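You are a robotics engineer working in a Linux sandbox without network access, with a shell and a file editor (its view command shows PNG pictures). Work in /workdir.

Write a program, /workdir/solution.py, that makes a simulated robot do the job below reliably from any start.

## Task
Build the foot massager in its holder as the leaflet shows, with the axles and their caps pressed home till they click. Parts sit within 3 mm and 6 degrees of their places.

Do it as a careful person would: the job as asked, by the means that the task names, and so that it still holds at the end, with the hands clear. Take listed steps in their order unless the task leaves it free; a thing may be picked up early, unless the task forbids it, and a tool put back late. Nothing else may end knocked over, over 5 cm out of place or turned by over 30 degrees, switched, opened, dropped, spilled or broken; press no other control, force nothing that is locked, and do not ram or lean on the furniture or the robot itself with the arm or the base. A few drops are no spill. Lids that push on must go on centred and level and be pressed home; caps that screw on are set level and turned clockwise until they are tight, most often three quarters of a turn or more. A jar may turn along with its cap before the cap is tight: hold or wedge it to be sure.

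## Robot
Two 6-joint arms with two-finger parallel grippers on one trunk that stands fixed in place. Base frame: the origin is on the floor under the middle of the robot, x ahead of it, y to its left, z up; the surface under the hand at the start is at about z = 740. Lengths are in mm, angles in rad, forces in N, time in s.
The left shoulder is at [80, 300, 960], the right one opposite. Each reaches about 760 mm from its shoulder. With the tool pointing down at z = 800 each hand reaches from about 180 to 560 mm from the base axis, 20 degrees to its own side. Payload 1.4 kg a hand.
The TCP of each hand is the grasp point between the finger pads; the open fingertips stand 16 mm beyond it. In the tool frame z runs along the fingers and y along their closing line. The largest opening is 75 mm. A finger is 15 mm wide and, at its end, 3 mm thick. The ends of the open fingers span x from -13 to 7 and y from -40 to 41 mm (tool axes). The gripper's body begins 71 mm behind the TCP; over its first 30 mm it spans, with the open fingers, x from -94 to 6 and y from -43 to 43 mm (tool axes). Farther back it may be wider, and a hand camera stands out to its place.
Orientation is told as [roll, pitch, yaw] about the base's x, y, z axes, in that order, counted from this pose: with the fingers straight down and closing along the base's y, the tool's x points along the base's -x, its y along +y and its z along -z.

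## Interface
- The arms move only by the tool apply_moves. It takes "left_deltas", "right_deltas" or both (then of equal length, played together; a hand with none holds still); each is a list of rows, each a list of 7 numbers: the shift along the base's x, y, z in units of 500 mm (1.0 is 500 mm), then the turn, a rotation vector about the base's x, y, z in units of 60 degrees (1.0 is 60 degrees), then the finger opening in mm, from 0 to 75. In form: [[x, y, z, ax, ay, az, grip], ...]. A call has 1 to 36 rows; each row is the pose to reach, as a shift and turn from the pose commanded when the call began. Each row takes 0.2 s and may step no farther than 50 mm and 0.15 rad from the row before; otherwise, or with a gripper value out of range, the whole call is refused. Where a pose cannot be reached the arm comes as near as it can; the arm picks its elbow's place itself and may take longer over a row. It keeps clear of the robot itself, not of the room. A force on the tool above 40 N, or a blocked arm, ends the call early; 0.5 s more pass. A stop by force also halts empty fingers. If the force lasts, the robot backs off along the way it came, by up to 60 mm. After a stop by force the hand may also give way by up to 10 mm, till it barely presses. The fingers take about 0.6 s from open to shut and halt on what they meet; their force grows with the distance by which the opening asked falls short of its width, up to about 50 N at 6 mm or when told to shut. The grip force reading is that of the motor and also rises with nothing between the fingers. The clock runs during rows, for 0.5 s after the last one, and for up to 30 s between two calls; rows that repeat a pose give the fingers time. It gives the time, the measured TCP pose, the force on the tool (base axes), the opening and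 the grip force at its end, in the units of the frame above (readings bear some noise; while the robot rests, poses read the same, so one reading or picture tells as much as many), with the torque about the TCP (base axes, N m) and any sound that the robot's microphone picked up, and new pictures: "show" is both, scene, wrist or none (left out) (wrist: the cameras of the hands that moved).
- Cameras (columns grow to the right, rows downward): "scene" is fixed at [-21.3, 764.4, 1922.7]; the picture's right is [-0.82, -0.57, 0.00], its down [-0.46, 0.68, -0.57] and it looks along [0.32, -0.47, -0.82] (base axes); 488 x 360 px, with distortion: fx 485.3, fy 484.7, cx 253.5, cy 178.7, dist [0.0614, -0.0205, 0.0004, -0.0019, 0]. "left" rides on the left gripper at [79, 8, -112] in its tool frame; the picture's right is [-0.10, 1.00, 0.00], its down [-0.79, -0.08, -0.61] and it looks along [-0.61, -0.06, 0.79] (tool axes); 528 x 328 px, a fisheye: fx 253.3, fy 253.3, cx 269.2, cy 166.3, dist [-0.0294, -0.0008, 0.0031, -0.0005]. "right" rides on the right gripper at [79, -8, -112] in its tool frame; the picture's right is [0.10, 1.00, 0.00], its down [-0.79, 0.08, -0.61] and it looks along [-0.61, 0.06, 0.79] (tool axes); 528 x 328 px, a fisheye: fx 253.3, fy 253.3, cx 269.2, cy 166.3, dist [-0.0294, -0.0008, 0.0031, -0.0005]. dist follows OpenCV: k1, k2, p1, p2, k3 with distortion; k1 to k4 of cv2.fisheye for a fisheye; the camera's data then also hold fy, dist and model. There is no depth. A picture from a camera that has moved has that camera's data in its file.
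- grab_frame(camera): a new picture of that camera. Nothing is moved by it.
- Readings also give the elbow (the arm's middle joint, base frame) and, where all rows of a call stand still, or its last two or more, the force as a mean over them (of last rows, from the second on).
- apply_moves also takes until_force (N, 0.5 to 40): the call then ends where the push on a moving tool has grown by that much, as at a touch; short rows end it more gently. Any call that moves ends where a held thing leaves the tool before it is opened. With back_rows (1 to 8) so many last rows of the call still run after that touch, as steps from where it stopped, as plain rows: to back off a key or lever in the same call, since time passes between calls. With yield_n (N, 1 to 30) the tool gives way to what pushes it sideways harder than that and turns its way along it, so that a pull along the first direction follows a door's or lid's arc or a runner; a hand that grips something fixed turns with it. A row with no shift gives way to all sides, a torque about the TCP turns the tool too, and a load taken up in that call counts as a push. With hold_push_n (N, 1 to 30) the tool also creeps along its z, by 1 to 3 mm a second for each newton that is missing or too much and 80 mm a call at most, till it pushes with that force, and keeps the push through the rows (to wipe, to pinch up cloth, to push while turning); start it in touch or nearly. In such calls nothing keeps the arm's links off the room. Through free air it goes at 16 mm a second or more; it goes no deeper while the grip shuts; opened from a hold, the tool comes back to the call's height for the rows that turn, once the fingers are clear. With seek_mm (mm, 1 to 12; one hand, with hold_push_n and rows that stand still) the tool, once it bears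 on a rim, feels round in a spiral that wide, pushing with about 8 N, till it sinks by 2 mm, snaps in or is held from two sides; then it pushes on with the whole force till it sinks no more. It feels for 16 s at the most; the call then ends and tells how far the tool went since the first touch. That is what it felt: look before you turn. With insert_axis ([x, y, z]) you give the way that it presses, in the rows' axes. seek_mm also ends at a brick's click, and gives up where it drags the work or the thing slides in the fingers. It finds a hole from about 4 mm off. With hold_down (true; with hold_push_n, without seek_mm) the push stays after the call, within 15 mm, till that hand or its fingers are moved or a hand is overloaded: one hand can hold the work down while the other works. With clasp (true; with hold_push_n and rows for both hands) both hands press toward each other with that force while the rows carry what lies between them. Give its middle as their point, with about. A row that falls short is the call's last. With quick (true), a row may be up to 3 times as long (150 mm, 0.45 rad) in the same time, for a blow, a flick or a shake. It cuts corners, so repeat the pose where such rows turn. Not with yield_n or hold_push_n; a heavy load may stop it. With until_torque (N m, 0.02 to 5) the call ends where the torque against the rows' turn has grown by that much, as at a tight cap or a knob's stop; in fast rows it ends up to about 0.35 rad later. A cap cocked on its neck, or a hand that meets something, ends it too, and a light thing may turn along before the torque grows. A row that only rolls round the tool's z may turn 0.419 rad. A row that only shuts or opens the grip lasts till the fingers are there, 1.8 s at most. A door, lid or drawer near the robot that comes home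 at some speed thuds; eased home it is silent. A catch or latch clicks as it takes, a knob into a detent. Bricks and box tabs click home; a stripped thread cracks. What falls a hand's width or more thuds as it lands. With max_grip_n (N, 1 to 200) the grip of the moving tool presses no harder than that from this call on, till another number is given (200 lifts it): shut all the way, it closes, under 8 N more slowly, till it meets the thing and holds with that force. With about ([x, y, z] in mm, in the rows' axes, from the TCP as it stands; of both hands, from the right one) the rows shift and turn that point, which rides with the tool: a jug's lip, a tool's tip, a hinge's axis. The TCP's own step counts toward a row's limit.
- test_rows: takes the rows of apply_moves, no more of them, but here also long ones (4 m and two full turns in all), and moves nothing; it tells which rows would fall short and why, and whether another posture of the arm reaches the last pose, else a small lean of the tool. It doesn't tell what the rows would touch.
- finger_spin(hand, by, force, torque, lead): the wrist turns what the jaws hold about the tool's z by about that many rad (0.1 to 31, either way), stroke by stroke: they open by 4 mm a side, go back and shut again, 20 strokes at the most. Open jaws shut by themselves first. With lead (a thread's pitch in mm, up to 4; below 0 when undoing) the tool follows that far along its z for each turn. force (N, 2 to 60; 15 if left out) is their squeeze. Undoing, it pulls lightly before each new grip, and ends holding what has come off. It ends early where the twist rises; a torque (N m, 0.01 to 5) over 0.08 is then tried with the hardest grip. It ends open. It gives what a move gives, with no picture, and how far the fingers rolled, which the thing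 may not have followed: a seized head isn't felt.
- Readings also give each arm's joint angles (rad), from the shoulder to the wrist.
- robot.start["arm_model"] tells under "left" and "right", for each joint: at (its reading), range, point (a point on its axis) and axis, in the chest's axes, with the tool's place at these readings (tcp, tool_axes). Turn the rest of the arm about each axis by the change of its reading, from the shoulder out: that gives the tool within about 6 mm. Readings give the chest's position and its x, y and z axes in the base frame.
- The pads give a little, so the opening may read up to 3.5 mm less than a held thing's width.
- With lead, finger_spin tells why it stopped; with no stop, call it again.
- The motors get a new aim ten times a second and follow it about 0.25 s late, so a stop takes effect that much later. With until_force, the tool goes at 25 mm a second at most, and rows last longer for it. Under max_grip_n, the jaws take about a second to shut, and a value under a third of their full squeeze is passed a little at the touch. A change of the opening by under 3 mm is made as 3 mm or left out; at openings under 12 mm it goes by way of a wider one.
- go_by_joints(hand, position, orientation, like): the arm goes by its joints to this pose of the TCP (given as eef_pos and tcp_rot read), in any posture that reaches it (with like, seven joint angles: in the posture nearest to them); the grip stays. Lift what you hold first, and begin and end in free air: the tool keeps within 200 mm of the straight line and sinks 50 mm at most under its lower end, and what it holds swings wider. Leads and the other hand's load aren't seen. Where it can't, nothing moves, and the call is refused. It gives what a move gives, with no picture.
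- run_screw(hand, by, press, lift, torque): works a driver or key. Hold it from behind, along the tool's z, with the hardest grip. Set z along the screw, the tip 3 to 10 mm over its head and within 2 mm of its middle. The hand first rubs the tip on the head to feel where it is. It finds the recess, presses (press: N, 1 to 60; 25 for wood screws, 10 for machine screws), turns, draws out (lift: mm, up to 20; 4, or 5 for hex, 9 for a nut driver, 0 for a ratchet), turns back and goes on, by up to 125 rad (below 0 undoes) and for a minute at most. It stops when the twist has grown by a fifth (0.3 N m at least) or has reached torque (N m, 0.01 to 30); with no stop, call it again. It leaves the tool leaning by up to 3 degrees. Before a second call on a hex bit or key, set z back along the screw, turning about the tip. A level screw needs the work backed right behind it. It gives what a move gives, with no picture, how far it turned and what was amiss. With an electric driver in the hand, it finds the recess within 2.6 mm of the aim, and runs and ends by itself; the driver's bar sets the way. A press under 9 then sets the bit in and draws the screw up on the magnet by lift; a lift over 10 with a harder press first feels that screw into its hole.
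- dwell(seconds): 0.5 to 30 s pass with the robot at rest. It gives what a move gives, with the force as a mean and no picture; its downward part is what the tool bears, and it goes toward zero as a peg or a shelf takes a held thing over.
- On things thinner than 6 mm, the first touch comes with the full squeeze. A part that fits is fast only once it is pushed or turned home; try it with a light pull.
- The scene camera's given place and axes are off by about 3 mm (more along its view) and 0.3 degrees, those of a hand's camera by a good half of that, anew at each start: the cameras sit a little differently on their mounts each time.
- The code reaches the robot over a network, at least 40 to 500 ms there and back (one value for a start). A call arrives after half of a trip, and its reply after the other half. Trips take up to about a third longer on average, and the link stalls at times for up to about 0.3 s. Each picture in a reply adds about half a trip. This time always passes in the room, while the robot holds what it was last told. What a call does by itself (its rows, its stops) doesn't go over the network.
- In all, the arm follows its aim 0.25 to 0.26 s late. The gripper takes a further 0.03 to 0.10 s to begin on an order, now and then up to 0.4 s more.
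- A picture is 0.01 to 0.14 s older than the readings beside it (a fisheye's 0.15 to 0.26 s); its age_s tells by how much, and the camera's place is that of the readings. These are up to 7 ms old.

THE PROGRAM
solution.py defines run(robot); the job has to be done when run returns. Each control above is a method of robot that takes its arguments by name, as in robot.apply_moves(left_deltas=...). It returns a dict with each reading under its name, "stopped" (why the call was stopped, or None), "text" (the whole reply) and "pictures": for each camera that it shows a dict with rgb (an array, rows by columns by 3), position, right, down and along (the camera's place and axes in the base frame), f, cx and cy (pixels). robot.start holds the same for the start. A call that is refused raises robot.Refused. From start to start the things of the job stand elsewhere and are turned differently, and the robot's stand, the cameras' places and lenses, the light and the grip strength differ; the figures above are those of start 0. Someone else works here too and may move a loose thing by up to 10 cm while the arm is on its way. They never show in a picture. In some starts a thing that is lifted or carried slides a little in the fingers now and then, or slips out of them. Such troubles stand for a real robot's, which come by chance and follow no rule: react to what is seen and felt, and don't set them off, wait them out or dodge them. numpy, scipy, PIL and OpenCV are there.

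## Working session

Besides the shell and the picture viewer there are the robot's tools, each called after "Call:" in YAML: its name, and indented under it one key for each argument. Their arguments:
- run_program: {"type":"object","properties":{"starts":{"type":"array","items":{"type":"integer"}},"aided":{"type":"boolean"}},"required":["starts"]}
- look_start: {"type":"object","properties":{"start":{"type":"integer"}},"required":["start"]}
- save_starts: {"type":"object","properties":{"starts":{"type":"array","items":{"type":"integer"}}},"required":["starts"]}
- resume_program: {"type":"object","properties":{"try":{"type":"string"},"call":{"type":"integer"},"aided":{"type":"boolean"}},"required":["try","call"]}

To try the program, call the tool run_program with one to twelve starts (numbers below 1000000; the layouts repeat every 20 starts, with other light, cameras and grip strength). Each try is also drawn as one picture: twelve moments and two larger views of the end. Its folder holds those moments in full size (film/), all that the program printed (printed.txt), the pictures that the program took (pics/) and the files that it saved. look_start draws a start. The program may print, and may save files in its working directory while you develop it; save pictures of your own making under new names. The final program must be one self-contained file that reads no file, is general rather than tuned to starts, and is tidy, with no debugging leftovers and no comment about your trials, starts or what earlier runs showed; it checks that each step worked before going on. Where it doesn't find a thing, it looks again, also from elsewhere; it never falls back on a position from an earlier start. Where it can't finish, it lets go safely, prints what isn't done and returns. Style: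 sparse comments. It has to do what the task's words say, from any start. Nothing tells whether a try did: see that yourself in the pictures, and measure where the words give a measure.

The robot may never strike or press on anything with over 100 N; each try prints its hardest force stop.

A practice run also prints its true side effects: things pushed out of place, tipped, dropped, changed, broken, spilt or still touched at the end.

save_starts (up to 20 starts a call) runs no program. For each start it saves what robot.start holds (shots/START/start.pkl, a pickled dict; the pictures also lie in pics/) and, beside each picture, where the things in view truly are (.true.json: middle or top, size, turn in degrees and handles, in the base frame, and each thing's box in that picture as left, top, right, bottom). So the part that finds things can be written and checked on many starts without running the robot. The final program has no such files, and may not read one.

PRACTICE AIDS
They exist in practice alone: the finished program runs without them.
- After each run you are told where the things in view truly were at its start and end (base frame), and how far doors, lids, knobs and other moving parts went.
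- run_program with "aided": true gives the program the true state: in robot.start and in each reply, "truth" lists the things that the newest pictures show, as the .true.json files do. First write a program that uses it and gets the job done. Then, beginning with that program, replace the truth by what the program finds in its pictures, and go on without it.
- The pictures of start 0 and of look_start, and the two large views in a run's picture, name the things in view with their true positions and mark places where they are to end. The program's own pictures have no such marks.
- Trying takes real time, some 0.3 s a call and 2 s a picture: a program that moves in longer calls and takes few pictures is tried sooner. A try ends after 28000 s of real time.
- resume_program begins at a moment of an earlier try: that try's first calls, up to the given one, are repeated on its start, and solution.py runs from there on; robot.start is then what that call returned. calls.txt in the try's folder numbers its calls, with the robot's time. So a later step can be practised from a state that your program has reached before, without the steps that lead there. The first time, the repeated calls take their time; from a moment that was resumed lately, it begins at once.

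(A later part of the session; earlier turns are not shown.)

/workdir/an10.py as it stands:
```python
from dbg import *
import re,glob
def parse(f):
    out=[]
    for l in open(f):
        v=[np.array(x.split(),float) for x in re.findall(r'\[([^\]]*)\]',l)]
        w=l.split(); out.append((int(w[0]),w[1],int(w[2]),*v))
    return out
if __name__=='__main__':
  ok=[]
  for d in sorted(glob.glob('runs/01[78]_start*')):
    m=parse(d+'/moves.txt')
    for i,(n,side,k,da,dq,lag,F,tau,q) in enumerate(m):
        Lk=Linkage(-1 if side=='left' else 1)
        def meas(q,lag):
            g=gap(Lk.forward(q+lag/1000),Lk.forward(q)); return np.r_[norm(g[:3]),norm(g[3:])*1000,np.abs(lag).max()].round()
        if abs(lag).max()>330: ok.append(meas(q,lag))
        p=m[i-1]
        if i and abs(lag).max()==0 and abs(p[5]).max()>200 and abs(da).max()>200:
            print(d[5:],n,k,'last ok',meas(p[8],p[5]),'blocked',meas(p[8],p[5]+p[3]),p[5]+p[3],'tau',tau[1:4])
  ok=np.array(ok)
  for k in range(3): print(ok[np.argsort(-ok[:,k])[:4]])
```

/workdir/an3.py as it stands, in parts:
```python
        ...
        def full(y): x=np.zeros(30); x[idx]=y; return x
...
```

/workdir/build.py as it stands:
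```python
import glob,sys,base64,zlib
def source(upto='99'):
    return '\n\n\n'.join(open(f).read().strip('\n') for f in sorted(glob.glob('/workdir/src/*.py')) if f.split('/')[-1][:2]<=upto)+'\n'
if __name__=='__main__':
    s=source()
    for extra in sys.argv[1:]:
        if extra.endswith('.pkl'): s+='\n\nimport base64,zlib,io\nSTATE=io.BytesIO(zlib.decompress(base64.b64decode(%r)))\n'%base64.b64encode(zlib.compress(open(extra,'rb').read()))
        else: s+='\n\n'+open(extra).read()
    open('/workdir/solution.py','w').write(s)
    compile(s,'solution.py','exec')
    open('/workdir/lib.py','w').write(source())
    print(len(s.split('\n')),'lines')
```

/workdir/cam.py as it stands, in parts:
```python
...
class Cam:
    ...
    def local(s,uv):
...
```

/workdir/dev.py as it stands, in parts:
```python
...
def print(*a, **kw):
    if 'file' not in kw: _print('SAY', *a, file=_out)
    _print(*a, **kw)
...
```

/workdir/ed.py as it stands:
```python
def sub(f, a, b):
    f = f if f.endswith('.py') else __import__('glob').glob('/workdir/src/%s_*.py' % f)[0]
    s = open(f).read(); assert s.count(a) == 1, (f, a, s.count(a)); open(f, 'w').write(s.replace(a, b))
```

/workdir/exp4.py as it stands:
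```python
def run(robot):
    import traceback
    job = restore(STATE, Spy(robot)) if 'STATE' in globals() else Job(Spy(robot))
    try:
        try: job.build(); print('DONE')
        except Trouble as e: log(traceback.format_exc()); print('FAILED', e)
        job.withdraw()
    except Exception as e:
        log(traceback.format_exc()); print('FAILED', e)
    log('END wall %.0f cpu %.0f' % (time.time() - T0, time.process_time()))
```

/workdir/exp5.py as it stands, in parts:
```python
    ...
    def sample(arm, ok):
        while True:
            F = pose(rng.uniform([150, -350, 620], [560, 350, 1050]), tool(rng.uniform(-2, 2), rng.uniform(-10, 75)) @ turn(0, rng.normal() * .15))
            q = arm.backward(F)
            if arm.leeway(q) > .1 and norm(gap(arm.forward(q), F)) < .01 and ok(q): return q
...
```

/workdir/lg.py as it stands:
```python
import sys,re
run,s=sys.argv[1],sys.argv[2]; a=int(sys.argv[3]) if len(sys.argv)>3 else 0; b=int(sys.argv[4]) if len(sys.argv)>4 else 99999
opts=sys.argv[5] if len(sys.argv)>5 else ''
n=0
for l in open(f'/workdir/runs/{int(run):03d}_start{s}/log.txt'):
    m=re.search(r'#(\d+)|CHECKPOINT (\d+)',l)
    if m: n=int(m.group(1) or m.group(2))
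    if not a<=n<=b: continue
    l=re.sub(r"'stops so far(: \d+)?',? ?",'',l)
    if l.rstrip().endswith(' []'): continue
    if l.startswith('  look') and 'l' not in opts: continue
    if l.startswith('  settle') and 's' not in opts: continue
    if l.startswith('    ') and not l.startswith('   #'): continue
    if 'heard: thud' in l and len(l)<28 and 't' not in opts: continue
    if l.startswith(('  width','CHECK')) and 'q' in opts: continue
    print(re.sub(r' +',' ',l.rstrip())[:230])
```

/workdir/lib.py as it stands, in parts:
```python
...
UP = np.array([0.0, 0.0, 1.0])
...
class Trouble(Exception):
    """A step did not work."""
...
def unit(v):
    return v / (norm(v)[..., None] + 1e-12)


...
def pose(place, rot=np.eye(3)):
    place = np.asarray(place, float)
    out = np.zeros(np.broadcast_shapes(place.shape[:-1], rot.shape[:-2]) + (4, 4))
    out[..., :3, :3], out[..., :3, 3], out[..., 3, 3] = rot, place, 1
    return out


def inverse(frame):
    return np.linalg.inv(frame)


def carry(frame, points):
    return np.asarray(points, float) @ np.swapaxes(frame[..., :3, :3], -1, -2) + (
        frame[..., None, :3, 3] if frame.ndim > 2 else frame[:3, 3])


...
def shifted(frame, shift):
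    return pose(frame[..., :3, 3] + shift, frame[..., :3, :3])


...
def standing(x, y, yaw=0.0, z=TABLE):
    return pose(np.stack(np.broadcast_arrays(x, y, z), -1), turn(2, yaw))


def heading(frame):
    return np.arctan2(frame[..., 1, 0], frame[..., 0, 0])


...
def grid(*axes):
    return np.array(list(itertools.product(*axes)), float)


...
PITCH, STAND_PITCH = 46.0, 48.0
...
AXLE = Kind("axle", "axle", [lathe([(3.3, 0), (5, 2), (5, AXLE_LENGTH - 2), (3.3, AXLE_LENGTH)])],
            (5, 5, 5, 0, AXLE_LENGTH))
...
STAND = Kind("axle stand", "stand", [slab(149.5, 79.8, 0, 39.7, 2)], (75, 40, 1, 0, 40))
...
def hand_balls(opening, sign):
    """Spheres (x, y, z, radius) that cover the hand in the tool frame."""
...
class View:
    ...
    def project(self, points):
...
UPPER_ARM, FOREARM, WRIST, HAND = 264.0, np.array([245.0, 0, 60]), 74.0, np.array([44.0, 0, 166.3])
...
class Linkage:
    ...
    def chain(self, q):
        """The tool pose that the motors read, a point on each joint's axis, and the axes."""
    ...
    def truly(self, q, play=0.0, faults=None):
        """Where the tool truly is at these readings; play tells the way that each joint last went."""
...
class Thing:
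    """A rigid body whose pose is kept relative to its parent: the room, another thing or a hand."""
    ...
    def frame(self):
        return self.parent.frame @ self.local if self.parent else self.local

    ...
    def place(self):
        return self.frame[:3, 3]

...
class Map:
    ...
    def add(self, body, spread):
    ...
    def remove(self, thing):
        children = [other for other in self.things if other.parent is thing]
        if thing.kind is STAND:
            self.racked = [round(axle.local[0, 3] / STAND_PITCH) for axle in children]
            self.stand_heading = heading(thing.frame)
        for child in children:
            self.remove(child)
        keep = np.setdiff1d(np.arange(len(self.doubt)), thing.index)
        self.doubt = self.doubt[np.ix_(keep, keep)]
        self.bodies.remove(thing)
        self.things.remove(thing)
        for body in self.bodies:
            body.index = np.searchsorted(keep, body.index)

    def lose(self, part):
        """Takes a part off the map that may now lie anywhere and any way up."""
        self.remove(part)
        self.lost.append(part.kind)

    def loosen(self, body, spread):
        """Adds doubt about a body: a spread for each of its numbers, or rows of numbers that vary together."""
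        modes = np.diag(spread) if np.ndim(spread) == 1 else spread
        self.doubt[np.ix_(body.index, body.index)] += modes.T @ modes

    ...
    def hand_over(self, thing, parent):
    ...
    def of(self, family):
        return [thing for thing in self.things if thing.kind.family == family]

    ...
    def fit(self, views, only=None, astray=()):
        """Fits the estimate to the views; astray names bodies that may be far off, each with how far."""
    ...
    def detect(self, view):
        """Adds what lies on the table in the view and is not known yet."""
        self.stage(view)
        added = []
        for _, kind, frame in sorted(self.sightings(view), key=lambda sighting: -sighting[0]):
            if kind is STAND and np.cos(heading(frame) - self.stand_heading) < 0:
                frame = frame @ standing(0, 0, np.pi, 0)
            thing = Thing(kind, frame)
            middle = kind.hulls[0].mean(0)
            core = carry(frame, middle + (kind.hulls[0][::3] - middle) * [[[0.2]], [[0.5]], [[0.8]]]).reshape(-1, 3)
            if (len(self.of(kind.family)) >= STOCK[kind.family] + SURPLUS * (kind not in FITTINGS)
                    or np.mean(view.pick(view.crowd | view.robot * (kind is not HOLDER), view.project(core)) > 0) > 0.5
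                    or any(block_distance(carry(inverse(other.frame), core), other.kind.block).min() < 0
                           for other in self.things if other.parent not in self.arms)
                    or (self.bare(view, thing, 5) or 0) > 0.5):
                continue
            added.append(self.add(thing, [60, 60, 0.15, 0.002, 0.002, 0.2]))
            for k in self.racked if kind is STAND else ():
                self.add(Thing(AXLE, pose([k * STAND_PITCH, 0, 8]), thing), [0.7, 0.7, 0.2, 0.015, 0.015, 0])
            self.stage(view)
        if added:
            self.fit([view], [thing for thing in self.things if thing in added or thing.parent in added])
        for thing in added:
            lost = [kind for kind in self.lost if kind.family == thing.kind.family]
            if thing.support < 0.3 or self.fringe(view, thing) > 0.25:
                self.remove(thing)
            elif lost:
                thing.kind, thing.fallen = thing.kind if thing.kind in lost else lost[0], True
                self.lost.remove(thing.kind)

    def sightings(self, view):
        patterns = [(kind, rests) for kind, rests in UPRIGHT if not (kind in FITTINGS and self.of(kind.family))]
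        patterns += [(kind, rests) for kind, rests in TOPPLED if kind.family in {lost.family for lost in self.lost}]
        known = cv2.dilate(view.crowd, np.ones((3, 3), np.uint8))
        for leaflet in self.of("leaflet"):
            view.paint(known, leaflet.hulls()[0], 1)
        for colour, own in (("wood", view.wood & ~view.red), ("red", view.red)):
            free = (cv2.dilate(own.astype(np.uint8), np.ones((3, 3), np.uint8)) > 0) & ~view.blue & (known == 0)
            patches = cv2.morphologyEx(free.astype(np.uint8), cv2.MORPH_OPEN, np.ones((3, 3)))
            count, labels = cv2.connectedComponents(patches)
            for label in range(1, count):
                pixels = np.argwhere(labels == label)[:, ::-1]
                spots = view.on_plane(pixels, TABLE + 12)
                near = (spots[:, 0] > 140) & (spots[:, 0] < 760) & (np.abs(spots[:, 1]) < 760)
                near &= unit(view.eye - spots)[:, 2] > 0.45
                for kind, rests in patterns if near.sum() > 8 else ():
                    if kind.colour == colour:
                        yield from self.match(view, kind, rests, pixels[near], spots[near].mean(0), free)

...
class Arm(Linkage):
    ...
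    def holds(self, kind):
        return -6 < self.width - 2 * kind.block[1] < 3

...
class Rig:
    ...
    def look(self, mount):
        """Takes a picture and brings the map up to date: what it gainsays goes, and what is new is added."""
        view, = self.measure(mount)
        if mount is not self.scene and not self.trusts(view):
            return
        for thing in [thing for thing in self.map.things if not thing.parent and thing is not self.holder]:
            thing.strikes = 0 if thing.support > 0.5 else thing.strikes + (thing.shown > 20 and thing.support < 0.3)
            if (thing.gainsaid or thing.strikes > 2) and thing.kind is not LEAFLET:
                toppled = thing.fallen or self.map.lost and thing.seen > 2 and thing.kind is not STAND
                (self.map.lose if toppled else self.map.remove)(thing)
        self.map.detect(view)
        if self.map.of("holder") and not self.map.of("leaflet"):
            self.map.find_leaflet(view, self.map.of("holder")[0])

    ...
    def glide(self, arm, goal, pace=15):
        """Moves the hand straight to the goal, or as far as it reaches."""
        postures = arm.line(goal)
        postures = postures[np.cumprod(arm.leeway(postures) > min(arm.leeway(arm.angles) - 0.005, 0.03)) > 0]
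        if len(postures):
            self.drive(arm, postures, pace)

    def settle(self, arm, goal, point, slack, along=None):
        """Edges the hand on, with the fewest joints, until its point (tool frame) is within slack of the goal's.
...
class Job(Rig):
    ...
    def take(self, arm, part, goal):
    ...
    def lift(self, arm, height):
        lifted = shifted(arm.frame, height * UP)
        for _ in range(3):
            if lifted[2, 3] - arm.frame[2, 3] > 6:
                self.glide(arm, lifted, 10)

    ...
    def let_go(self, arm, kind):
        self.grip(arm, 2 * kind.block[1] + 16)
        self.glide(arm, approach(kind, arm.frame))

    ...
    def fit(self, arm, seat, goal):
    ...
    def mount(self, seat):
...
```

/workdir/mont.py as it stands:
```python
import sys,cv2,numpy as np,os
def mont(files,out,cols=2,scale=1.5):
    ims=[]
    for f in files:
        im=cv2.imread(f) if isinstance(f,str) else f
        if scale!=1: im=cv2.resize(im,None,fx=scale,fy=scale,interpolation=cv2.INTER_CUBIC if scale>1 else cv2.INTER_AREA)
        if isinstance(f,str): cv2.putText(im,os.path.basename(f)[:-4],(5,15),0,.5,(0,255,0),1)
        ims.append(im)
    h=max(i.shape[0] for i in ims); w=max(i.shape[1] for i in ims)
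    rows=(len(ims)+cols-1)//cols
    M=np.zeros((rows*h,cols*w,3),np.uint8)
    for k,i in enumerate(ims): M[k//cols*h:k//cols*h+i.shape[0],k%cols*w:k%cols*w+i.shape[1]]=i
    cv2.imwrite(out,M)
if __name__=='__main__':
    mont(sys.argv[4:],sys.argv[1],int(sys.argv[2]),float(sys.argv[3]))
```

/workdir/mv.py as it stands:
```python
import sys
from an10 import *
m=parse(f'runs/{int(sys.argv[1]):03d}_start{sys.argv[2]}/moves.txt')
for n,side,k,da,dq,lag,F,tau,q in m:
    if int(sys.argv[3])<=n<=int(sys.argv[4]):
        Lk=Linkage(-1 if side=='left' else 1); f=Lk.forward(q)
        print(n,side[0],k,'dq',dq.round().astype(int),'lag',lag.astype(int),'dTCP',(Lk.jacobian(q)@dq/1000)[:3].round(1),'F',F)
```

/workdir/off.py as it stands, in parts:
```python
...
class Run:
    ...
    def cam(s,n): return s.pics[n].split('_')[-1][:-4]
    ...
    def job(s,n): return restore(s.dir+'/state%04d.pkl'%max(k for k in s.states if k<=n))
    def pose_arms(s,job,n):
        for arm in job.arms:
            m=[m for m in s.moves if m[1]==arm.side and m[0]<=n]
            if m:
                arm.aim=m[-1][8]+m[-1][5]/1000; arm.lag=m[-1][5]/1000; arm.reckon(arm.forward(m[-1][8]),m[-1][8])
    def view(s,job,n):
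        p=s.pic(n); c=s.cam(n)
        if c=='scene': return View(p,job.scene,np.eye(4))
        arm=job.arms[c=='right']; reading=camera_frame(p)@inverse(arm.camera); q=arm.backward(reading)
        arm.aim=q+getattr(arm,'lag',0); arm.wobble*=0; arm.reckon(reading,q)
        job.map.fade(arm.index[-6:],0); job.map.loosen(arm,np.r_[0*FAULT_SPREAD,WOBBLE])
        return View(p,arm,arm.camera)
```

View /workdir/v/m.png

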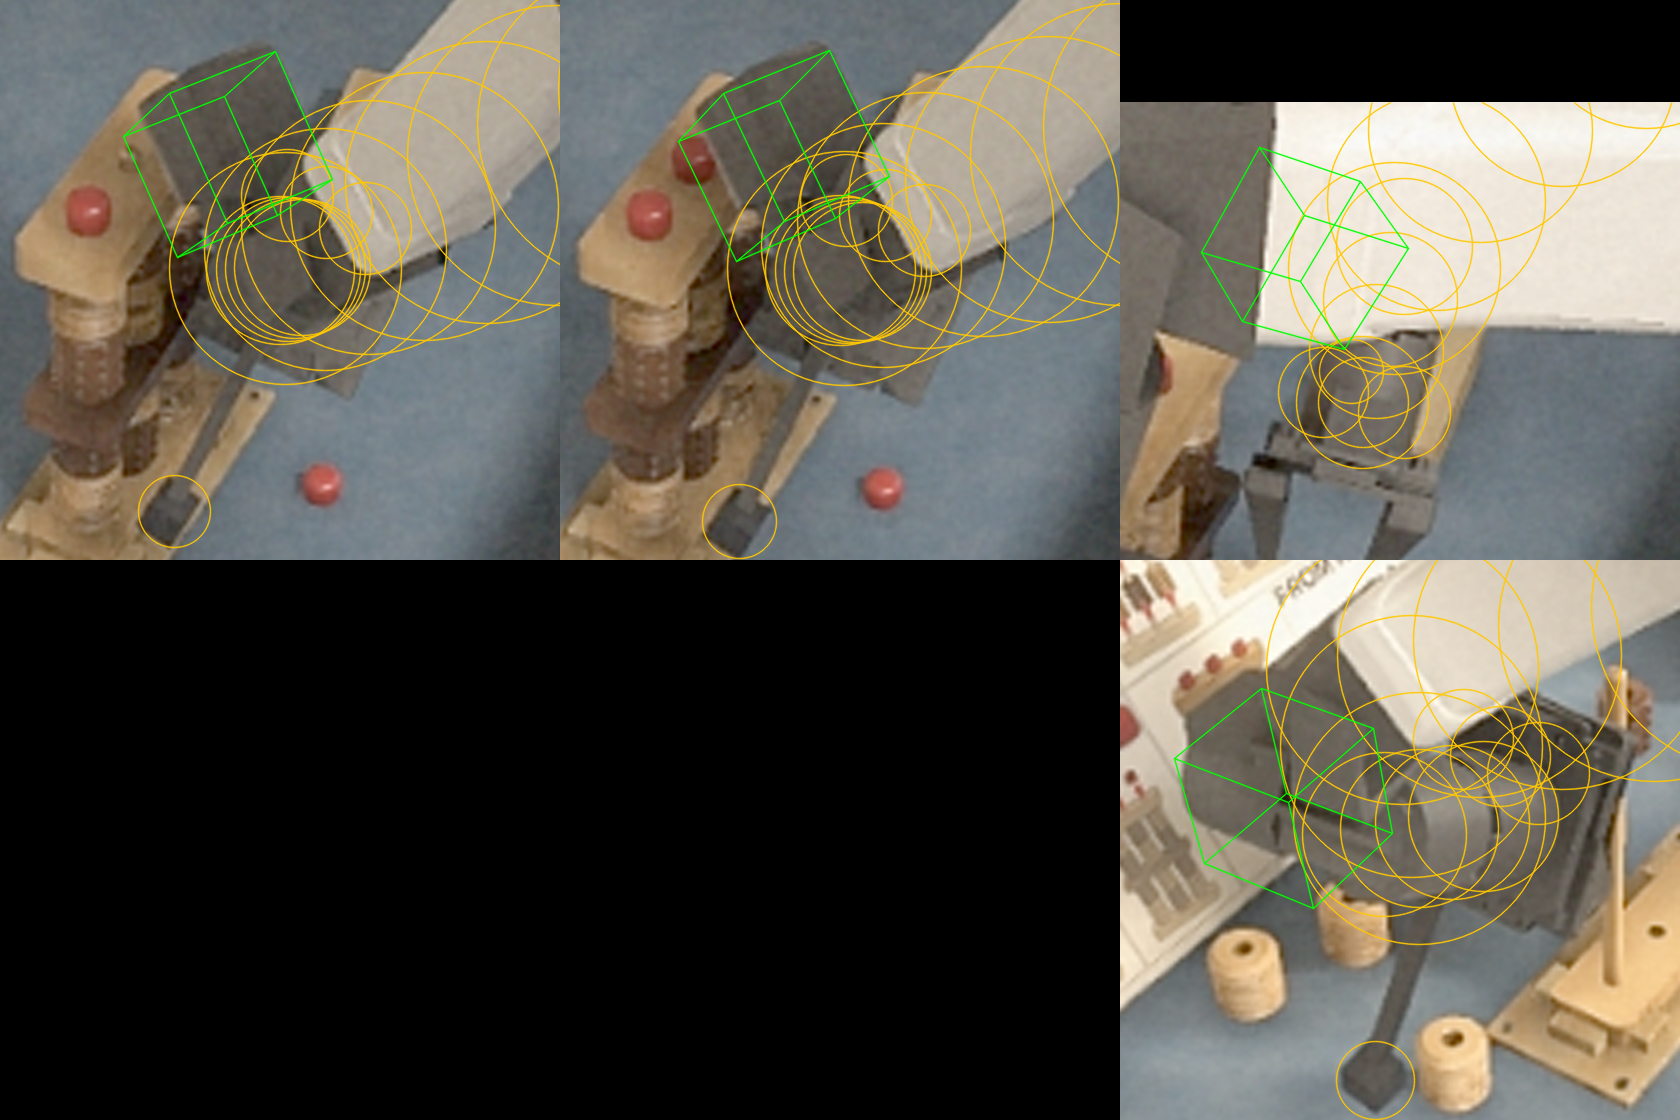

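```bash
cd /workdir && cat > t22.py <<'EOF'
from off import *
import sys,random
# list scene pictures in which a wrist is well within the picture
out=[]
for st in (40,42,43,44,45,46,47):
    R=Run(31,st); job=R.job(9999)
    for n in R.pics:
        if R.cam(n)!='scene' or n<60: continue
        R.pose_arms(job,n); v=R.view(job,n); v.frame=v.mount.frame@v.offset
        for arm in job.arms:
            f,p,a=arm.chain(arm.q); px=v.project(p[4]); x=-arm.sign*a[4]
            if 70<px[0]<420 and 60<px[1]<300 and (arm.side=='left'):
                w=unit(v.eye-p[4]); out.append((abs(w@a[3]),w@x,f'31,{st},{n},{arm.side[0]}'))
out.sort(reverse=True); print([(round(a,2),round(b,2),c) for a,b,c in out[:6]])
out.sort(key=lambda o:-o[1]); print([(round(a,2),round(b,2),c) for a,b,c in out[:6]])
print(' '.join(o[2] for o in random.sample(out,6)))
EOF
python3 t22.py
```

```text
[(np.float64(0.89), np.float64(0.42), '31,47,306,l'), (np.float64(0.88), np.float64(0.47), '31,47,703,l'), (np.float64(0.87), np.float64(0.47), '31,47,452,l'), (np.float64(0.83), np.float64(0.51), '31,47,582,l'), (np.float64(0.82), np.float64(-0.13), '31,47,90,l'), (np.float64(0.82), np.float64(0.57), '31,47,402,l')]
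[(np.float64(0.2), np.float64(0.98), '31,44,110,l'), (np.float64(0.39), np.float64(0.92), '31,46,61,l'), (np.float64(0.41), np.float64(0.9), '31,46,93,l'), (np.float64(0.35), np.float64(0.9), '31,42,592,l'), (np.float64(0.23), np.float64(0.88), '31,42,357,l'), (np.float64(0.28), np.float64(0.88), '31,42,165,l')]
31,45,558,l 31,40,710,l 31,44,299,l 31,43,422,l 31,44,395,l 31,42,120,l
```

```bash
cd /workdir && python3 t21.py "((30,92),(-29,29),(-29,29))" 31,47,306,l 31,47,90,l 31,44,110,l 31,46,61,l 31,45,558,l 31,42,120,l
```

```text
(no output)
```

View /workdir/v/m.png

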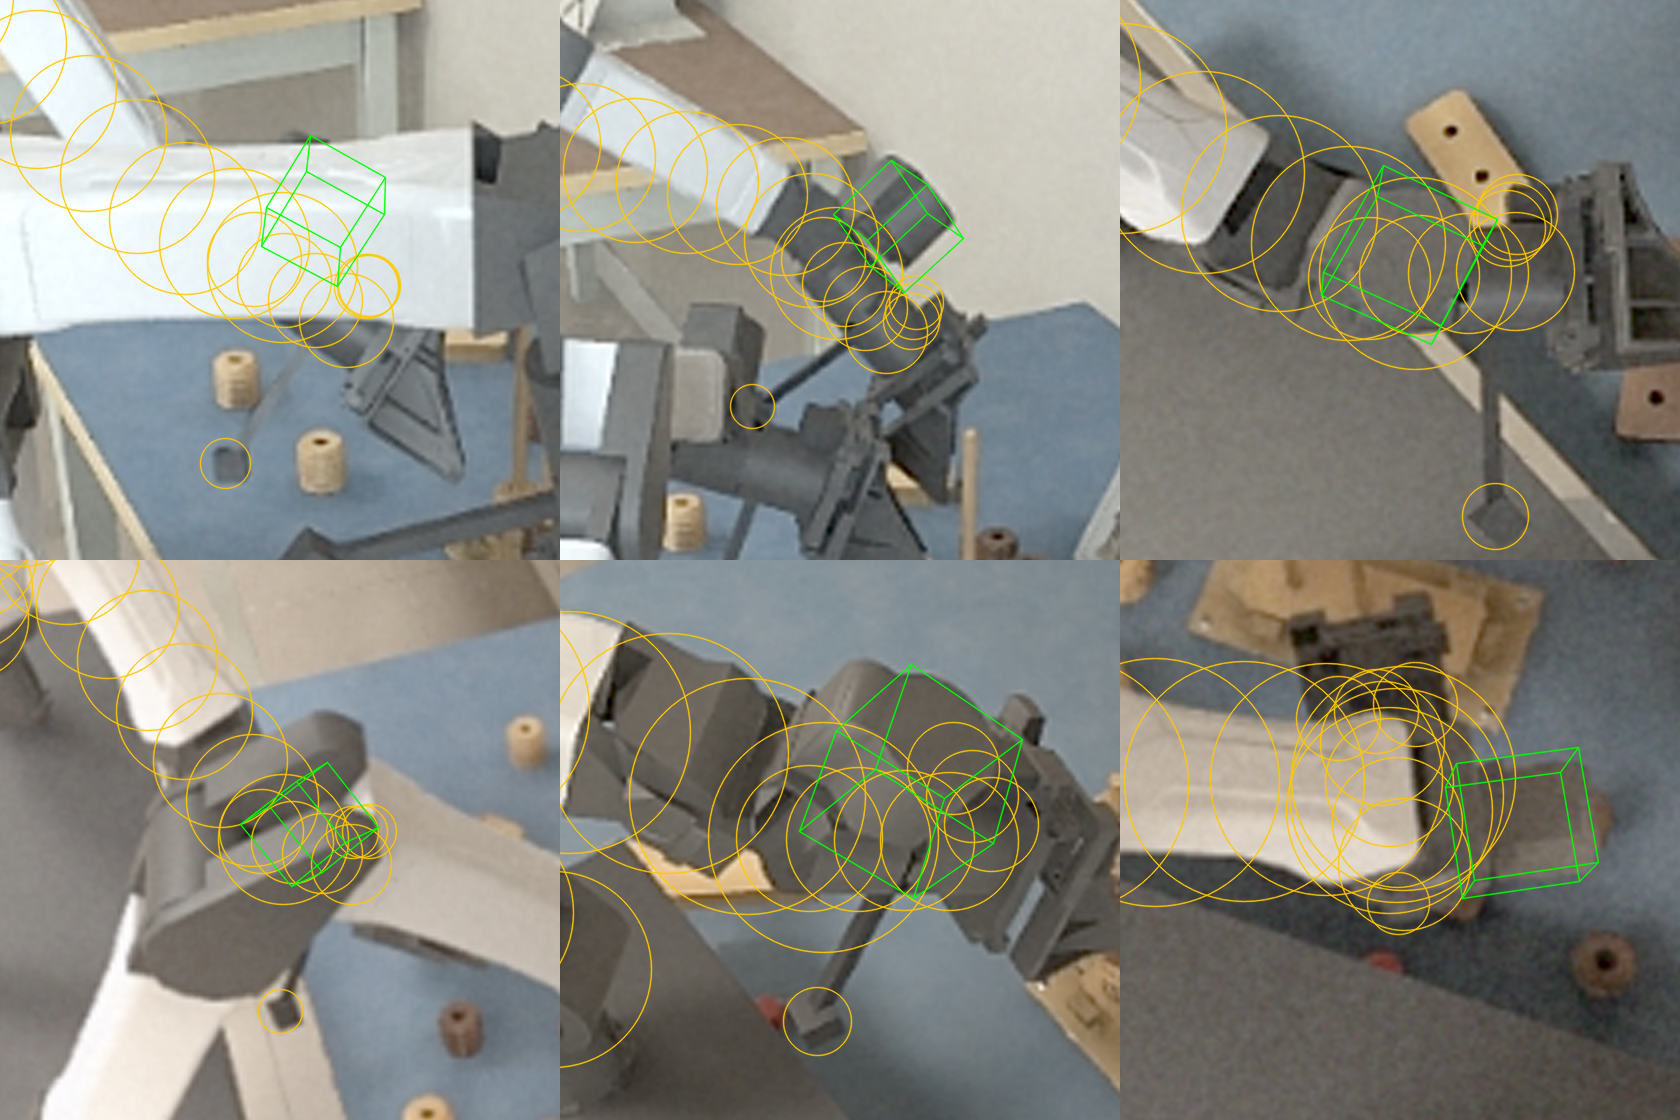

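```bash
cd /workdir && for s in 47 43 42 44; do echo "== $s"; python3 lg.py 31 $s 0 9999 qt | grep -v registered | grep -B5 -A7 "SAY Try" | cut -c1-190; done; cat exp11.py | head -20
```

```text
== 47
PLAN #191 the ribbed roller at 0 mm over hole 3 left [553. 234. 740.] [ 0.57 -0.42 -0.71]
 dipped #212 [ 0.8 0.1 -20. ] [1.3 0.7] F [-3.8 0.2 0.1]
 #213 ['heard: thud']
PLAN #215 the knobbed roller at 0 mm over hole 2 left [ 401. -116. 740.] [ 0.66 -0.39 -0.64]
 #225 ['stopped in row 1 (left hand): the held thing left the tool; the commanded pose is now the measured one']
SAY Trying again: the left arm was stopped (stopped in row 1 (left hand): the held thing left the tool; the commanded pose is now the measured one).
 MAP #231 +kno[ 381. -173.][ 0.27 0.96 -0. ]1.00 +cap[ 366. -195.]
 MAP #235 +kno[ 379. -172.][ 0.3 0.95 -0. ]0.58 -cap[ 378. -181.]
PLAN #235 the knobbed roller at 0 mm over hole 2 left [641. 197. 740.] [ 0.41 -0.64 -0.64]
 dipped #266 [ -1. 0.2 -17.7] [-0.1 0.9] F [-3.1 0.9 1. ]
PLAN #269 the ribbed roller at 0 mm over hole 1 right [369. 199. 740.] [ 0.68 0.36 -0.64]
 dipped #298 [ 1.3 1. -17.1] [-1.5 3.2] F [-3.3 -1.4 -0.4]
 trued #299 1 [-0.2 0.5] F [ 0.3 -0.4 0.7]
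== 43
PLAN #279 the knobbed roller at 42 mm over hole 1 right [ 464. -363. 740.] [ 0.48 0.42 -0.77]
 dipped #300 [ -0.1 -0.2 -18.3] [-1.3 1.2] F [-2.3 -0.2 -0.4]
 #301 ['heard: thud']
 seated [-0.4 0.6 -0.5]0.6 [-0. -0. 0.2]0.8 [-0.7 -0.6 -0.2]0.7 tips [-1.1 1.2] [-0.6 -0.7] [-2.1 -1.5]
PLAN #307 the middle rail at 84 mm over hole 2 right [ 280. -161. 740.] [-0.17 0.03 -0.98]
SAY Trying again: the axles lean too far for the rail.
REDO #333 the axle at -14 mm over hole 1 [-9.3 -5.2 -0.4]
TAKEOVER left [ 0.94 0.11 -0.33]
 trued #356 14 [ 1.8 -0.4] F [-0.1 0.3 0. ]
 dipped #378 [ -0.4 -0.4 -22.2] [-1.4 -1. ] F [-4.1 -0.8 -2.4]
 trued #384 4 [-0.2 1.1] F [ 0.5 0. -0.5]
 #385 ['heard: thud']
 seated [0.1 0. 0. ]0.6 tips [-1.1 -1.6] [-0.8 -0.5] [-1.1 1.1]
--
 trued #507 1 [1.5 0.7] F [-0.5 0.7 0.2]
PLAN #510 the knobbed roller at 140 mm over hole 2 right [ 348. -392. 740.] [ 0.04 -0.57 -0.82]
 dipped #532 [ -0.3 -0.2 -17.4] [-0.6 0.6] F [-3.8 -1.5 -0.1]
PLAN #535 the ribbed roller at 140 mm over hole 1 left [533. -51. 740.] [ 0.11 -0.76 -0.64]
 MAP #538 -rib[533. -51.]
SAY Trying again: the ribbed roller is not where it was.
 MAP #544 +rib[600. -91.]
PLAN #544 the ribbed roller at 140 mm over hole 1 left [600. -91. 740.] [ 0.51 -0.57 -0.64]
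 dipped #567 [ -1.4 2.4 -17.1] [-1.7 2.1] F [-2.3 1.7 -0.4]
 trued #568 1 [ 1.2 -0.3] F [-0.5 -0.4 0.3]
 seated [ 0.8 -1.2 0.2]0.7 [ 0.6 -0.6 -0.2]0.7 [ 1.6 -0.8 0.1]0.9 tips [ 0.6 -1.3] [ 0.8 -0.8] [ 1.3 -0.7]
PLAN #575 the end board at 182 mm over hole 2 left [287. 130. 740.] [-0.15 -0.69 -0.71]
 dipped #604 [ 1.5 -0.5 -22.8] [ 2.2 -0.1] F [-2.7 0.5 -0.5]
== 42
PLAN #388 the knobbed roller at 98 mm over hole 3 left [355. 405. 740.] [ 0.48 -0.42 -0.77]
 dipped #409 [ -0.5 -0.2 -19.3] [-0.6 0.7] F [-1.4 1.1 1. ]
 trued #410 1 [0.1 1.4] F [-0.2 0.1 -0.4]
PLAN #413 the ribbed roller at 98 mm over hole 2 left [356. 207. 740.] [ 0.22 -0.53 -0.82]
 MAP #415 +rib[311. 185.] -rib[356. 207.]
SAY Trying again: the ribbed roller is not where it was.
 MAP #418 +rib[271. 167.] -rib[311. 185.]
PLAN #418 the ribbed roller at 98 mm over hole 2 right [324. 265. 740.] [ 0.56 0.44 -0.71]
 dipped #441 [ -1.1 -0.6 -17.9] [-1.6 -0.1] F [-1.9 -0.7 1.2]
PLAN #444 the knobbed roller at 98 mm over hole 1 left [ 316. -273. 740.] [ 0.24 -0.66 -0.71]
 dipped #468 [ 0.5 -0.5 -18.2] [0.5 0.4] F [-1.1 0.3 -0.1]
 seated [-0.2 1. -0.1]0.6 [-0. 0.7 0. ]0.3 [-0.3 0.7 0.2]0.6 tips [-0.1 1.3] [-0.7 1.2] [0. 0.9]
PLAN #475 the ribbed roller at 140 mm over hole 3 right [271. 166. 740.] [ 0.05 0.71 -0.71]
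--
 trued #524 2 [0.2 1.4] F [ 0.9 -0.5 -0.2]
PLAN #527 the ribbed roller at 140 mm over hole 1 right [ 277. -351. 740.] [ 0.11 -0.7 -0.71]
 dipped #550 [ -0.4 -0.8 -17.5] [-1.2 0.4] F [-1.7 -1.2 0.5]
 seated [-0.5 0.6 0.3]0.7 [0. 1.1 0.3]0.6 [-0. 0.8 0.1]0.6 tips [-0.8 0.9] [-0.7 1.3] [-0.4 1.2]
PLAN #557 the end board at 182 mm over hole 2 right [232. 378. 740.] [ 0. 0.77 -0.64]
SAY Trying again: the right arm has no free way.
PLAN #559 the end board at 182 mm over hole 2 left [232. 378. 740.] [ 0. 0.77 -0.64]
 dipped #583 [ 0.3 -0.9 -18.2] [0.7 0.3] F [-1.7 0.7 0.3]
 seated [ 0.4 1.2 -0.1]0.9 tips [0.7 1.6] [0.5 2.4] [0.8 2.5]
PLAN #592 the cap at 201 mm over hole 3 left [422. 374. 740.] [ 0.35 0.62 -0.71]
 dipped #612 [-0.1 0.1 -6.3] [-0.3 2.5] F [-0.7 1. -0.3]
 trued #615 1 [-0.4 1.2] F [ 0.6 -1.3 0.3]
 dipped #616 [-0.1 1.1 -7.2] [-0.1 1.1] F [-2.4 1.1 2.3]
== 44
PLAN #550 the end board at 182 mm over hole 2 right [276. 178. 740.] [ 0.1 0.7 -0.71]
 dipped #580 [ -0.6 0.2 -20. ] [-1.2 0.1] F [-1.9 -0.4 -0.6]
 trued #583 1 [-0.5 0.5] F [-1.2 0.2 -1.2]
 seated [ 0.6 0.5 -0.2]0.9 tips [0.9 1.9] [0.7 1.4] [0.3 0.6]
PLAN #590 the cap at 201 mm over hole 3 left [ 239. -327. 740.] [ 0.1 -0.7 -0.71]
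SAY Trying again: the left arm has no free way.
PLAN #592 the cap at 201 mm over hole 3 left [ 239. -327. 740.] [-0.05 -0.71 -0.71]
 dipped #616 [-0.6 0.8 -7.9] [-0.3 0.7] F [-3.5 2.8 0.9]
 dipped #618 [ 0.1 -0.2 -7.2] [ 0.3 -0.2] F [-3.5 2.8 0.9]
 #621 ['heard: snap']
 pressed #622 True [32] [-0.1 -0.3 -7.7] [ 0.2 -0.3] 0.6 F [-2.8 2.6 -2.2]
PLAN #627 the cap at 201 mm over hole 2 right [ 511. -187. 740.] [-0.09 0.57 -0.82]
 dipped #650 [-0.1 0.1 -6.5] [-0.2 0.8] F [-2.2 -0.8 0.1]
# practice only: stop after the rail
_build = Job.build
def build(job):
    job.steps_all = job.steps
    inner = job.inspect
    def inspect(step):
        inner(step)
        if step[0].kind is RAIL and step[0].done: raise RuntimeError('RAIL DONE')
    job.inspect = inspect
    _build(job)
Job.build = build
_checkpoint = checkpoint
def checkpoint(job): log('CHECKPOINT', job.robot.n)
wrap(Job, 'line_up', lambda j, o, arm, seat, eyes: log('  splay', j.splay()[1].round(1), [j.offset(s)[:2].round(1) for s in j.steps[0]]))
wrap(Job, 'thread', lambda j, o, arm, seat, eyes: log('  threaded', seat.done, j.depth(arm, seat).round(1), lean(arm.load.frame).round(1)))
```

```bash
cd /workdir && python3 lg.py 31 47 215 232 ls | cut -c1-170; python3 mv.py 31 47 216 230; python3 - <<'EOF'
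from ed import sub
sub('60','''        if not from_hand:
            cube = grid(*[(-32, 32)] * 3)
            joints = [*self.chain(self.q)[1][1:5], carry(self.frame, [-44, 0, -100])]
''','''        if not from_hand:
            cube, (_, points, axes) = grid(*[(-32, 32)] * 3), self.chain(self.q)
            joints = [*points[1:5], points[4] - 60 * self.sign * axes[4], carry(self.frame, [-44, 0, -100])]
''')
sub('60','''        """Centres and radii of spheres that cover the upper arm, the forearm, the hand and its load."""
        hand = hand_balls(opening, self.sign)
        if load is not None:
            hand = np.vstack([hand, load])
        joints = self.chain(q)[1]
        links = [joints[..., k, :] + share * (joints[..., k + 1, :] - joints[..., k, :])
                 for k, count in ((1, UPPER_BALLS), (2, 6), (3, 2)) for share in np.arange(count) / count]
        centres = np.concatenate([np.stack(links + [joints[..., 4, :]], -2), carry(self.truly(q), hand[:, :3])], -2)
        return centres, np.r_[np.full(len(links) + 1, 52), hand[:, 3]]
''','''        """Centres and radii of spheres that cover the arm, the motor that juts from its wrist, the hand and its load."""
        hand = hand_balls(opening, self.sign)
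        if load is not None:
            hand = np.vstack([hand, load])
        frame, (_, joints, axes) = self.truly(q), self.chain(q)
        links = [joints[..., k, :] + share * (joints[..., k + 1, :] - joints[..., k, :])
                 for k, count in ((1, UPPER_BALLS), (2, 6), (3, 2)) for share in np.arange(count) / count]
        wrist = [frame[..., :3, 3] - frame[..., :3, :3] @ HAND - out * self.sign * axes[..., 4, :] for out in (0, 42, 68)]
        centres = np.concatenate([np.stack(links + wrist, -2), carry(frame, hand[:, :3])], -2)
        return centres, np.r_[np.full(len(links), 52), 50, 42, 42, hand[:, 3]]
''')
sub('70','centres[:, :UPPER_BALLS + 14]','centres[:, :UPPER_BALLS + 16]')
sub('90','''        stand = part.parent
        self.take(arm, part, goal)
        self.lift(arm, 52)
        if stand in self.map.things:
            self.map.loosen(stand, [4, 4, 0, 0, 0, 0.05])
        return arm
''','''        stand = part.parent
        self.take(arm, part, goal)
        if stand:
            self.draw_out(arm, stand)
        self.lift(arm, 20 if stand else 52)
        return arm

    def draw_out(self, arm, stand):
        """Raises an axle in small steps that keep it upright: tilted, it jams in the stand and takes that along."""
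        part = arm.load
        start = standing(*part.place[:2], heading(part.frame), part.place[2]) @ inverse(part.local)
        self.map.loosen(stand, [4, 4, 0, 0, 0, 0.05])
        with contextlib.suppress(Trouble):
            for rise in range(0, 43, 7):
                self.settle(arm, shifted(start, rise * UP), part.local[:3, 3], DRAWN)
        if arm.frame[2, 3] < start[2, 3] + 33 and arm.holds(AXLE):
            self.glide(arm, start, 8)
            self.map.hand_over(part, stand)
            arm.load, part.tries = None, 2
            self.let_go(arm, AXLE)
            raise Trouble("the axle sticks in the stand")
''')
sub('90','''BOARD = np.array''','''DRAWN = np.array([3.0, 3.0, 4.0, 0.012, 0.012, 0.1])
BOARD = np.array''')
EOF
awk 'length>120 {print FILENAME": "FNR": "$0}' src/*.py
cat > exp13.py <<'EOF'
# practice only: stop after the axles
_build = Job.build
def build(job):
    inner = job.inspect
    def inspect(step):
        inner(step)
        if step[0].kind is AXLE: raise RuntimeError('AXLES DONE')
    job.inspect = inspect
    _build(job)
Job.build = build
EOF
```

```text
 look #215 scene moved [ 0. 0. -0.] 0.00deg sup 9452889988899997354600 0.4s
PLAN #215 the knobbed roller at 0 mm over hole 2 left [ 401. -116. 740.] [ 0.66 -0.39 -0.64]
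 registered left [-1.7 0.2 -3.3] [ 0.3 -0. 0.1]
 look #218 left moved [ 0.4 1.4 -2.4] 0.27deg sup 909899898885760454 0.5s
 look #220 left moved [ 1.2 -0.9 1.7] 0.28deg sup 909897888960340705 0.5s
 settle #221 0 0 calls [-1.2 0.5 0.1 0.6 -0.1 -0.2] -> [-1.2 0.5 0.1 0.6 -0.1 -0.2]
 look #223 left moved [ 0.9 -0.4 -0.2] 0.18deg sup 099885899960450402 load [19.9 -0.2 19. ] [-44.4 -0.6 -35.8] 0.53 0.5s
 width 35.3 in hand [19.91 -0.19 19.04] [-0.78 -0.01 -0.63] 0.53
 #225 ['stopped in row 1 (left hand): the held thing left the tool; the commanded pose is now the measured one']
SAY Trying again: the left arm was stopped (stopped in row 1 (left hand): the held thing left the tool; the commanded pose is now the measured one).
CHECKPOINT 230 clock 401.3 wall 578 cpu 46
 look #231 scene moved [-0. 0. -0.1] 0.00deg sup 900007090880900002000 0.4s
 MAP #231 +kno[ 381. -173.][ 0.27 0.96 -0. ]1.00 +cap[ 366. -195.]
216 r 15 dq [ -971  -445   170   592   -62 -1070] lag [ -1 -13   9  25 -16 -11] dTCP [-319.  -172.7   56.6] F [ 3.1 -0.8  2. ]
217 l 16 dq [  650    75   886 -1184   746   808] lag [  1  21   9 -27  19  16] dTCP [-250.7  -89.5 -156.6] F [0.8 0.4 2.8]
219 l 4 dq [   2  106   -4 -104   29   34] lag [ 10  20 -15 -23  23  15] dTCP [  2.9  -0.3 -38. ] F [-2.   3.   1.5]
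221 l 9 dq [  3  29   0 -30  18  17] lag [ 10  27  -1 -21  22  14] dTCP [  0.6   0.5 -10.5] F [-0.3  2.7  1.9]
222 l 1 dq [ 2  0  0 -1  9  3] lag [  8  27  -1 -20  13  11] dTCP [ 0.2 -0.   0.3] F [0.1 1.1 1.7]
224 l 9 dq [  -8 -124  -14  155   -3   -3] lag [ -1 -37 -23  24   1  -2] dTCP [-0.8  8.2 47. ] F [ 0.4  0.8 -2.5]
225 l 16 dq [  2  -1 -13  19   0  -2] lag [0 0 0 0 0 0] dTCP [-0.1 -1.1  2.3] F [ 0.1 -0.1 -0.4]
228 l 1 dq [0 0 0 0 1 0] lag [-1  0  0  0 -1  0] dTCP [-0.2 -0.  -0.1] F [-0.2 -0.5 -0.2]
229 l 1 dq [ 0  0  0  0 -1  0] lag [0 0 0 0 0 0] dTCP [ 0. -0.  0.] F [0.6 0.1 0.3]
230 l 6 dq [ -4 -79 -42 135   0   0] lag [ -5 -34 -18  19  -1  -1] dTCP [-1.2  4.8 37.4] F [ 0.1  0.5 -2.6]
src/60_arm.py: 67:         """Centres and radii of spheres that cover the arm, the motor that juts from its wrist, the hand and its load."""
src/60_arm.py: 74:         wrist = [frame[..., :3, 3] - frame[..., :3, :3] @ HAND - out * self.sign * axes[..., 4, :] for out in (0, 42, 68)]
```

```bash
cd /workdir && python3 - <<'EOF'
from ed import sub
sub('60','''"""Centres and radii of spheres that cover the arm, the motor that juts from its wrist, the hand and its load."""''',
'''"""Centres and radii of spheres that cover the arm, the motor jutting from its wrist, the hand and its load."""''')
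sub('60','''        wrist = [frame[..., :3, 3] - frame[..., :3, :3] @ HAND - out * self.sign * axes[..., 4, :] for out in (0, 42, 68)]
        centres = np.concatenate([np.stack(links + wrist, -2), carry(frame, hand[:, :3])], -2)
''','''        wrist = frame[..., :3, 3] - frame[..., :3, :3] @ HAND
        motor = [wrist - out * self.sign * axes[..., 4, :] for out in (0, 42, 68)]
        centres = np.concatenate([np.stack(links + motor, -2), carry(frame, hand[:, :3])], -2)
''')
sub('50','''            self.racked = [round(axle.local[0, 3] / STAND_PITCH) for axle in children]
            self.stand_heading = heading(thing.frame)
''','''            self.racked, self.stand_heading = self.slots(thing), heading(thing.frame)
''')
sub('50','''    def lose(self, part):
''','''    def slots(self, stand):
        return [round(axle.local[0, 3] / STAND_PITCH) for axle in self.things if axle.parent is stand]

    def rack(self, stand, slot):
        return self.add(Thing(AXLE, pose([slot * STAND_PITCH, 0, 8]), stand), [0.7, 0.7, 0.2, 0.015, 0.015, 0])

    def lose(self, part):
''')
sub('50','''            for k in self.racked if kind is STAND else ():
                self.add(Thing(AXLE, pose([k * STAND_PITCH, 0, 8]), thing), [0.7, 0.7, 0.2, 0.015, 0.015, 0])
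''','''            for slot in self.racked if kind is STAND else ():
                self.rack(thing, slot)
''')
sub('50','''    def sightings(self, view):
''','''    def restock(self, view):
        """Looks for a lost axle in the stand, into which it may have fallen back."""
        for stand, slot in itertools.product(self.of("stand"), (-1, 0, 1)):
            if AXLE in self.lost and slot not in self.slots(stand):
                axle = self.rack(stand, slot)
                self.fit([view], [axle])
                if axle.support > 0.4 and axle.shown > 20 and not axle.gainsaid:
                    self.lost.remove(AXLE)
                else:
                    self.remove(axle)

    def sightings(self, view):
''')
sub('70','''        self.map.detect(view)
''','''        self.map.restock(view)
        self.map.detect(view)
''')
sub('90','''        self.take(arm, part, goal)
        if stand:
''','''        try:
            self.take(arm, part, goal)
        except Missing:
            if stand and part.tries > 1 and part in self.map.things:
                self.lose(part)
            raise
        if stand:
''')
EOF
awk 'length>120 {print FILENAME": "FNR": "$0}' src/*.py; python3 build.py dev.py runs/031_start41/state0084.pkl exp13.py exp4.py
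cat > t23.py <<'EOF'
# restock offline: drop racked axles from the map, see what is found again in scene pictures
from off import *
for run,st in [(31,s) for s in range(40,48)]+[(29,s) for s in (37,38,39,49,55,56)]:
    R=Run(run,st); out=[]
    for n in R.states[:7]:
        if R.pics.get(n+1) is None or R.cam(n+1)!='scene': continue
        job=R.job(n); M=job.map
        if not M.of('stand') or job.steps[1][2].done: continue
        R.pose_arms(job,n+1); stand=M.of('stand')[0]; had=M.slots(stand)
        v=R.view(job,n+1); M.fit([v])
        for a in [t for t in M.things if t.parent is stand][:1]: M.remove(a)
        M.lost=[AXLE]*3; M.restock(v)
        out.append('%s->%s'%(sorted(had),sorted(M.slots(stand))))
    print(st,*out)
EOF
python3 t23.py
```

```text
2360 lines
40 [-1, 0, 1]->[0, 1] [0, 1]->[1] [1]->[] []->[]
41 [-1, 0, 1]->[0, 1] [0, 1]->[1] [1]->[]
42 [-1, 0, 1]->[0, 1] [-1, 0]->[0] [-1]->[] []->[]
43 [-1, 0, 1]->[0, 1] [0, 1]->[1] [1]->[] []->[]
44 [-1, 0, 1]->[0, 1] [0, 1]->[1] [1]->[] []->[]
45 [-1, 0, 1]->[0, 1] [-1, 0]->[0] [-1]->[] []->[]
46 [-1, 0, 1]->[0, 1] [0, 1]->[1] [1]->[] []->[]
47 [-1, 0, 1]->[-1, 0, 1] [0, 1]->[0, 1] [1]->[1] []->[]
37 [-1, 0, 1]->[-1, 0, 1] [-1, 0]->[0] [-1]->[-1] []->[]
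38 [-1, 0, 1]->[0, 1] [0, 1]->[1] [1]->[] []->[]
39 [-1, 0, 1]->[-1, 0, 1] [-1, 0]->[-1, 0] [-1]->[-1] []->[]
49 [-1, 0, 1]->[0, 1] [-1, 0]->[0] [0]->[]
55 [-1, 0, 1]->[0, 1] [0, 1]->[1] [1]->[] []->[] []->[] []->[] []->[]
56 [-1, 0, 1]->[-1, 0, 1] [0, 1]->[0, 1] [1]->[1] []->[]
```

Call:
resume_program:
  try: "031_start41"
  call: 84

```text
start 41: the program ran to its end; ended at 190 s after 0 calls; force stops 0; side effects: none; picture: runs/032_start41/film.png
truly, at the start (base frame, mm): ribbed roller middle [584.0, 97.0, 761.0], turned 13.0 degrees; knobbed roller middle [259.0, 201.0, 761.0], turned 36.0 degrees; ribbed roller middle [580.0, 187.0, 761.0], turned 168.0 degrees; knobbed roller middle [245.0, -144.0, 761.0], turned 73.0 degrees; ribbed roller middle [469.0, 243.0, 761.0], turned 173.0 degrees; knobbed roller middle [388.0, 305.0, 761.0], turned -28.0 degrees; middle rail middle [279.0, 64.0, 747.0], turned -134.0 degrees; knobbed roller middle [430.0, -114.0, 761.0], turned 96.0 degrees; ribbed roller middle [604.0, 252.0, 761.0], turned 9.0 degrees; knobbed roller middle [550.0, -56.0, 761.0], turned -81.0 degrees; ribbed roller middle [310.0, -175.0, 761.0], turned 87.0 degrees; knobbed roller middle [550.0, 435.0, 761.0], turned -11.0 degrees; ribbed roller middle [381.0, 375.0, 761.0], turned -72.0 degrees; end board middle [261.0, 432.0, 749.0], turned -67.0 degrees; wooden axle middle [533.0, -152.0, 860.0], turned -58.0 degrees; wooden axle middle [559.0, -192.0, 860.0], turned -58.0 degrees
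truly, at the end (base frame, mm): ribbed roller middle [584.0, 97.0, 761.0], turned 13.0 degrees; knobbed roller middle [259.0, 201.0, 761.0], turned 36.0 degrees; ribbed roller middle [580.0, 187.0, 761.0], turned 168.0 degrees; knobbed roller middle [245.0, -144.0, 761.0], turned 73.0 degrees; ribbed roller middle [469.0, 243.0, 761.0], turned 173.0 degrees; knobbed roller middle [388.0, 305.0, 761.0], turned -28.0 degrees; middle rail middle [279.0, 64.0, 747.0], turned -134.0 degrees; knobbed roller middle [430.0, -114.0, 761.0], turned 96.0 degrees; ribbed roller middle [604.0, 252.0, 761.0], turned 9.0 degrees; knobbed roller middle [550.0, -56.0, 761.0], turned -81.0 degrees; ribbed roller middle [310.0, -175.0, 761.0], turned 87.0 degrees; knobbed roller middle [550.0, 435.0, 761.0], turned -11.0 degrees; ribbed roller middle [381.0, 375.0, 761.0], turned -72.0 degrees; end board middle [261.0, 432.0, 749.0], turned -67.0 degrees; wooden axle middle [430.0, 147.0, 862.0], turned -79.0 degrees; wooden axle middle [542.0, -213.0, 860.0], turned -36.0 degrees
FAILED Can't get local object 'build.<locals>.inspect'
```

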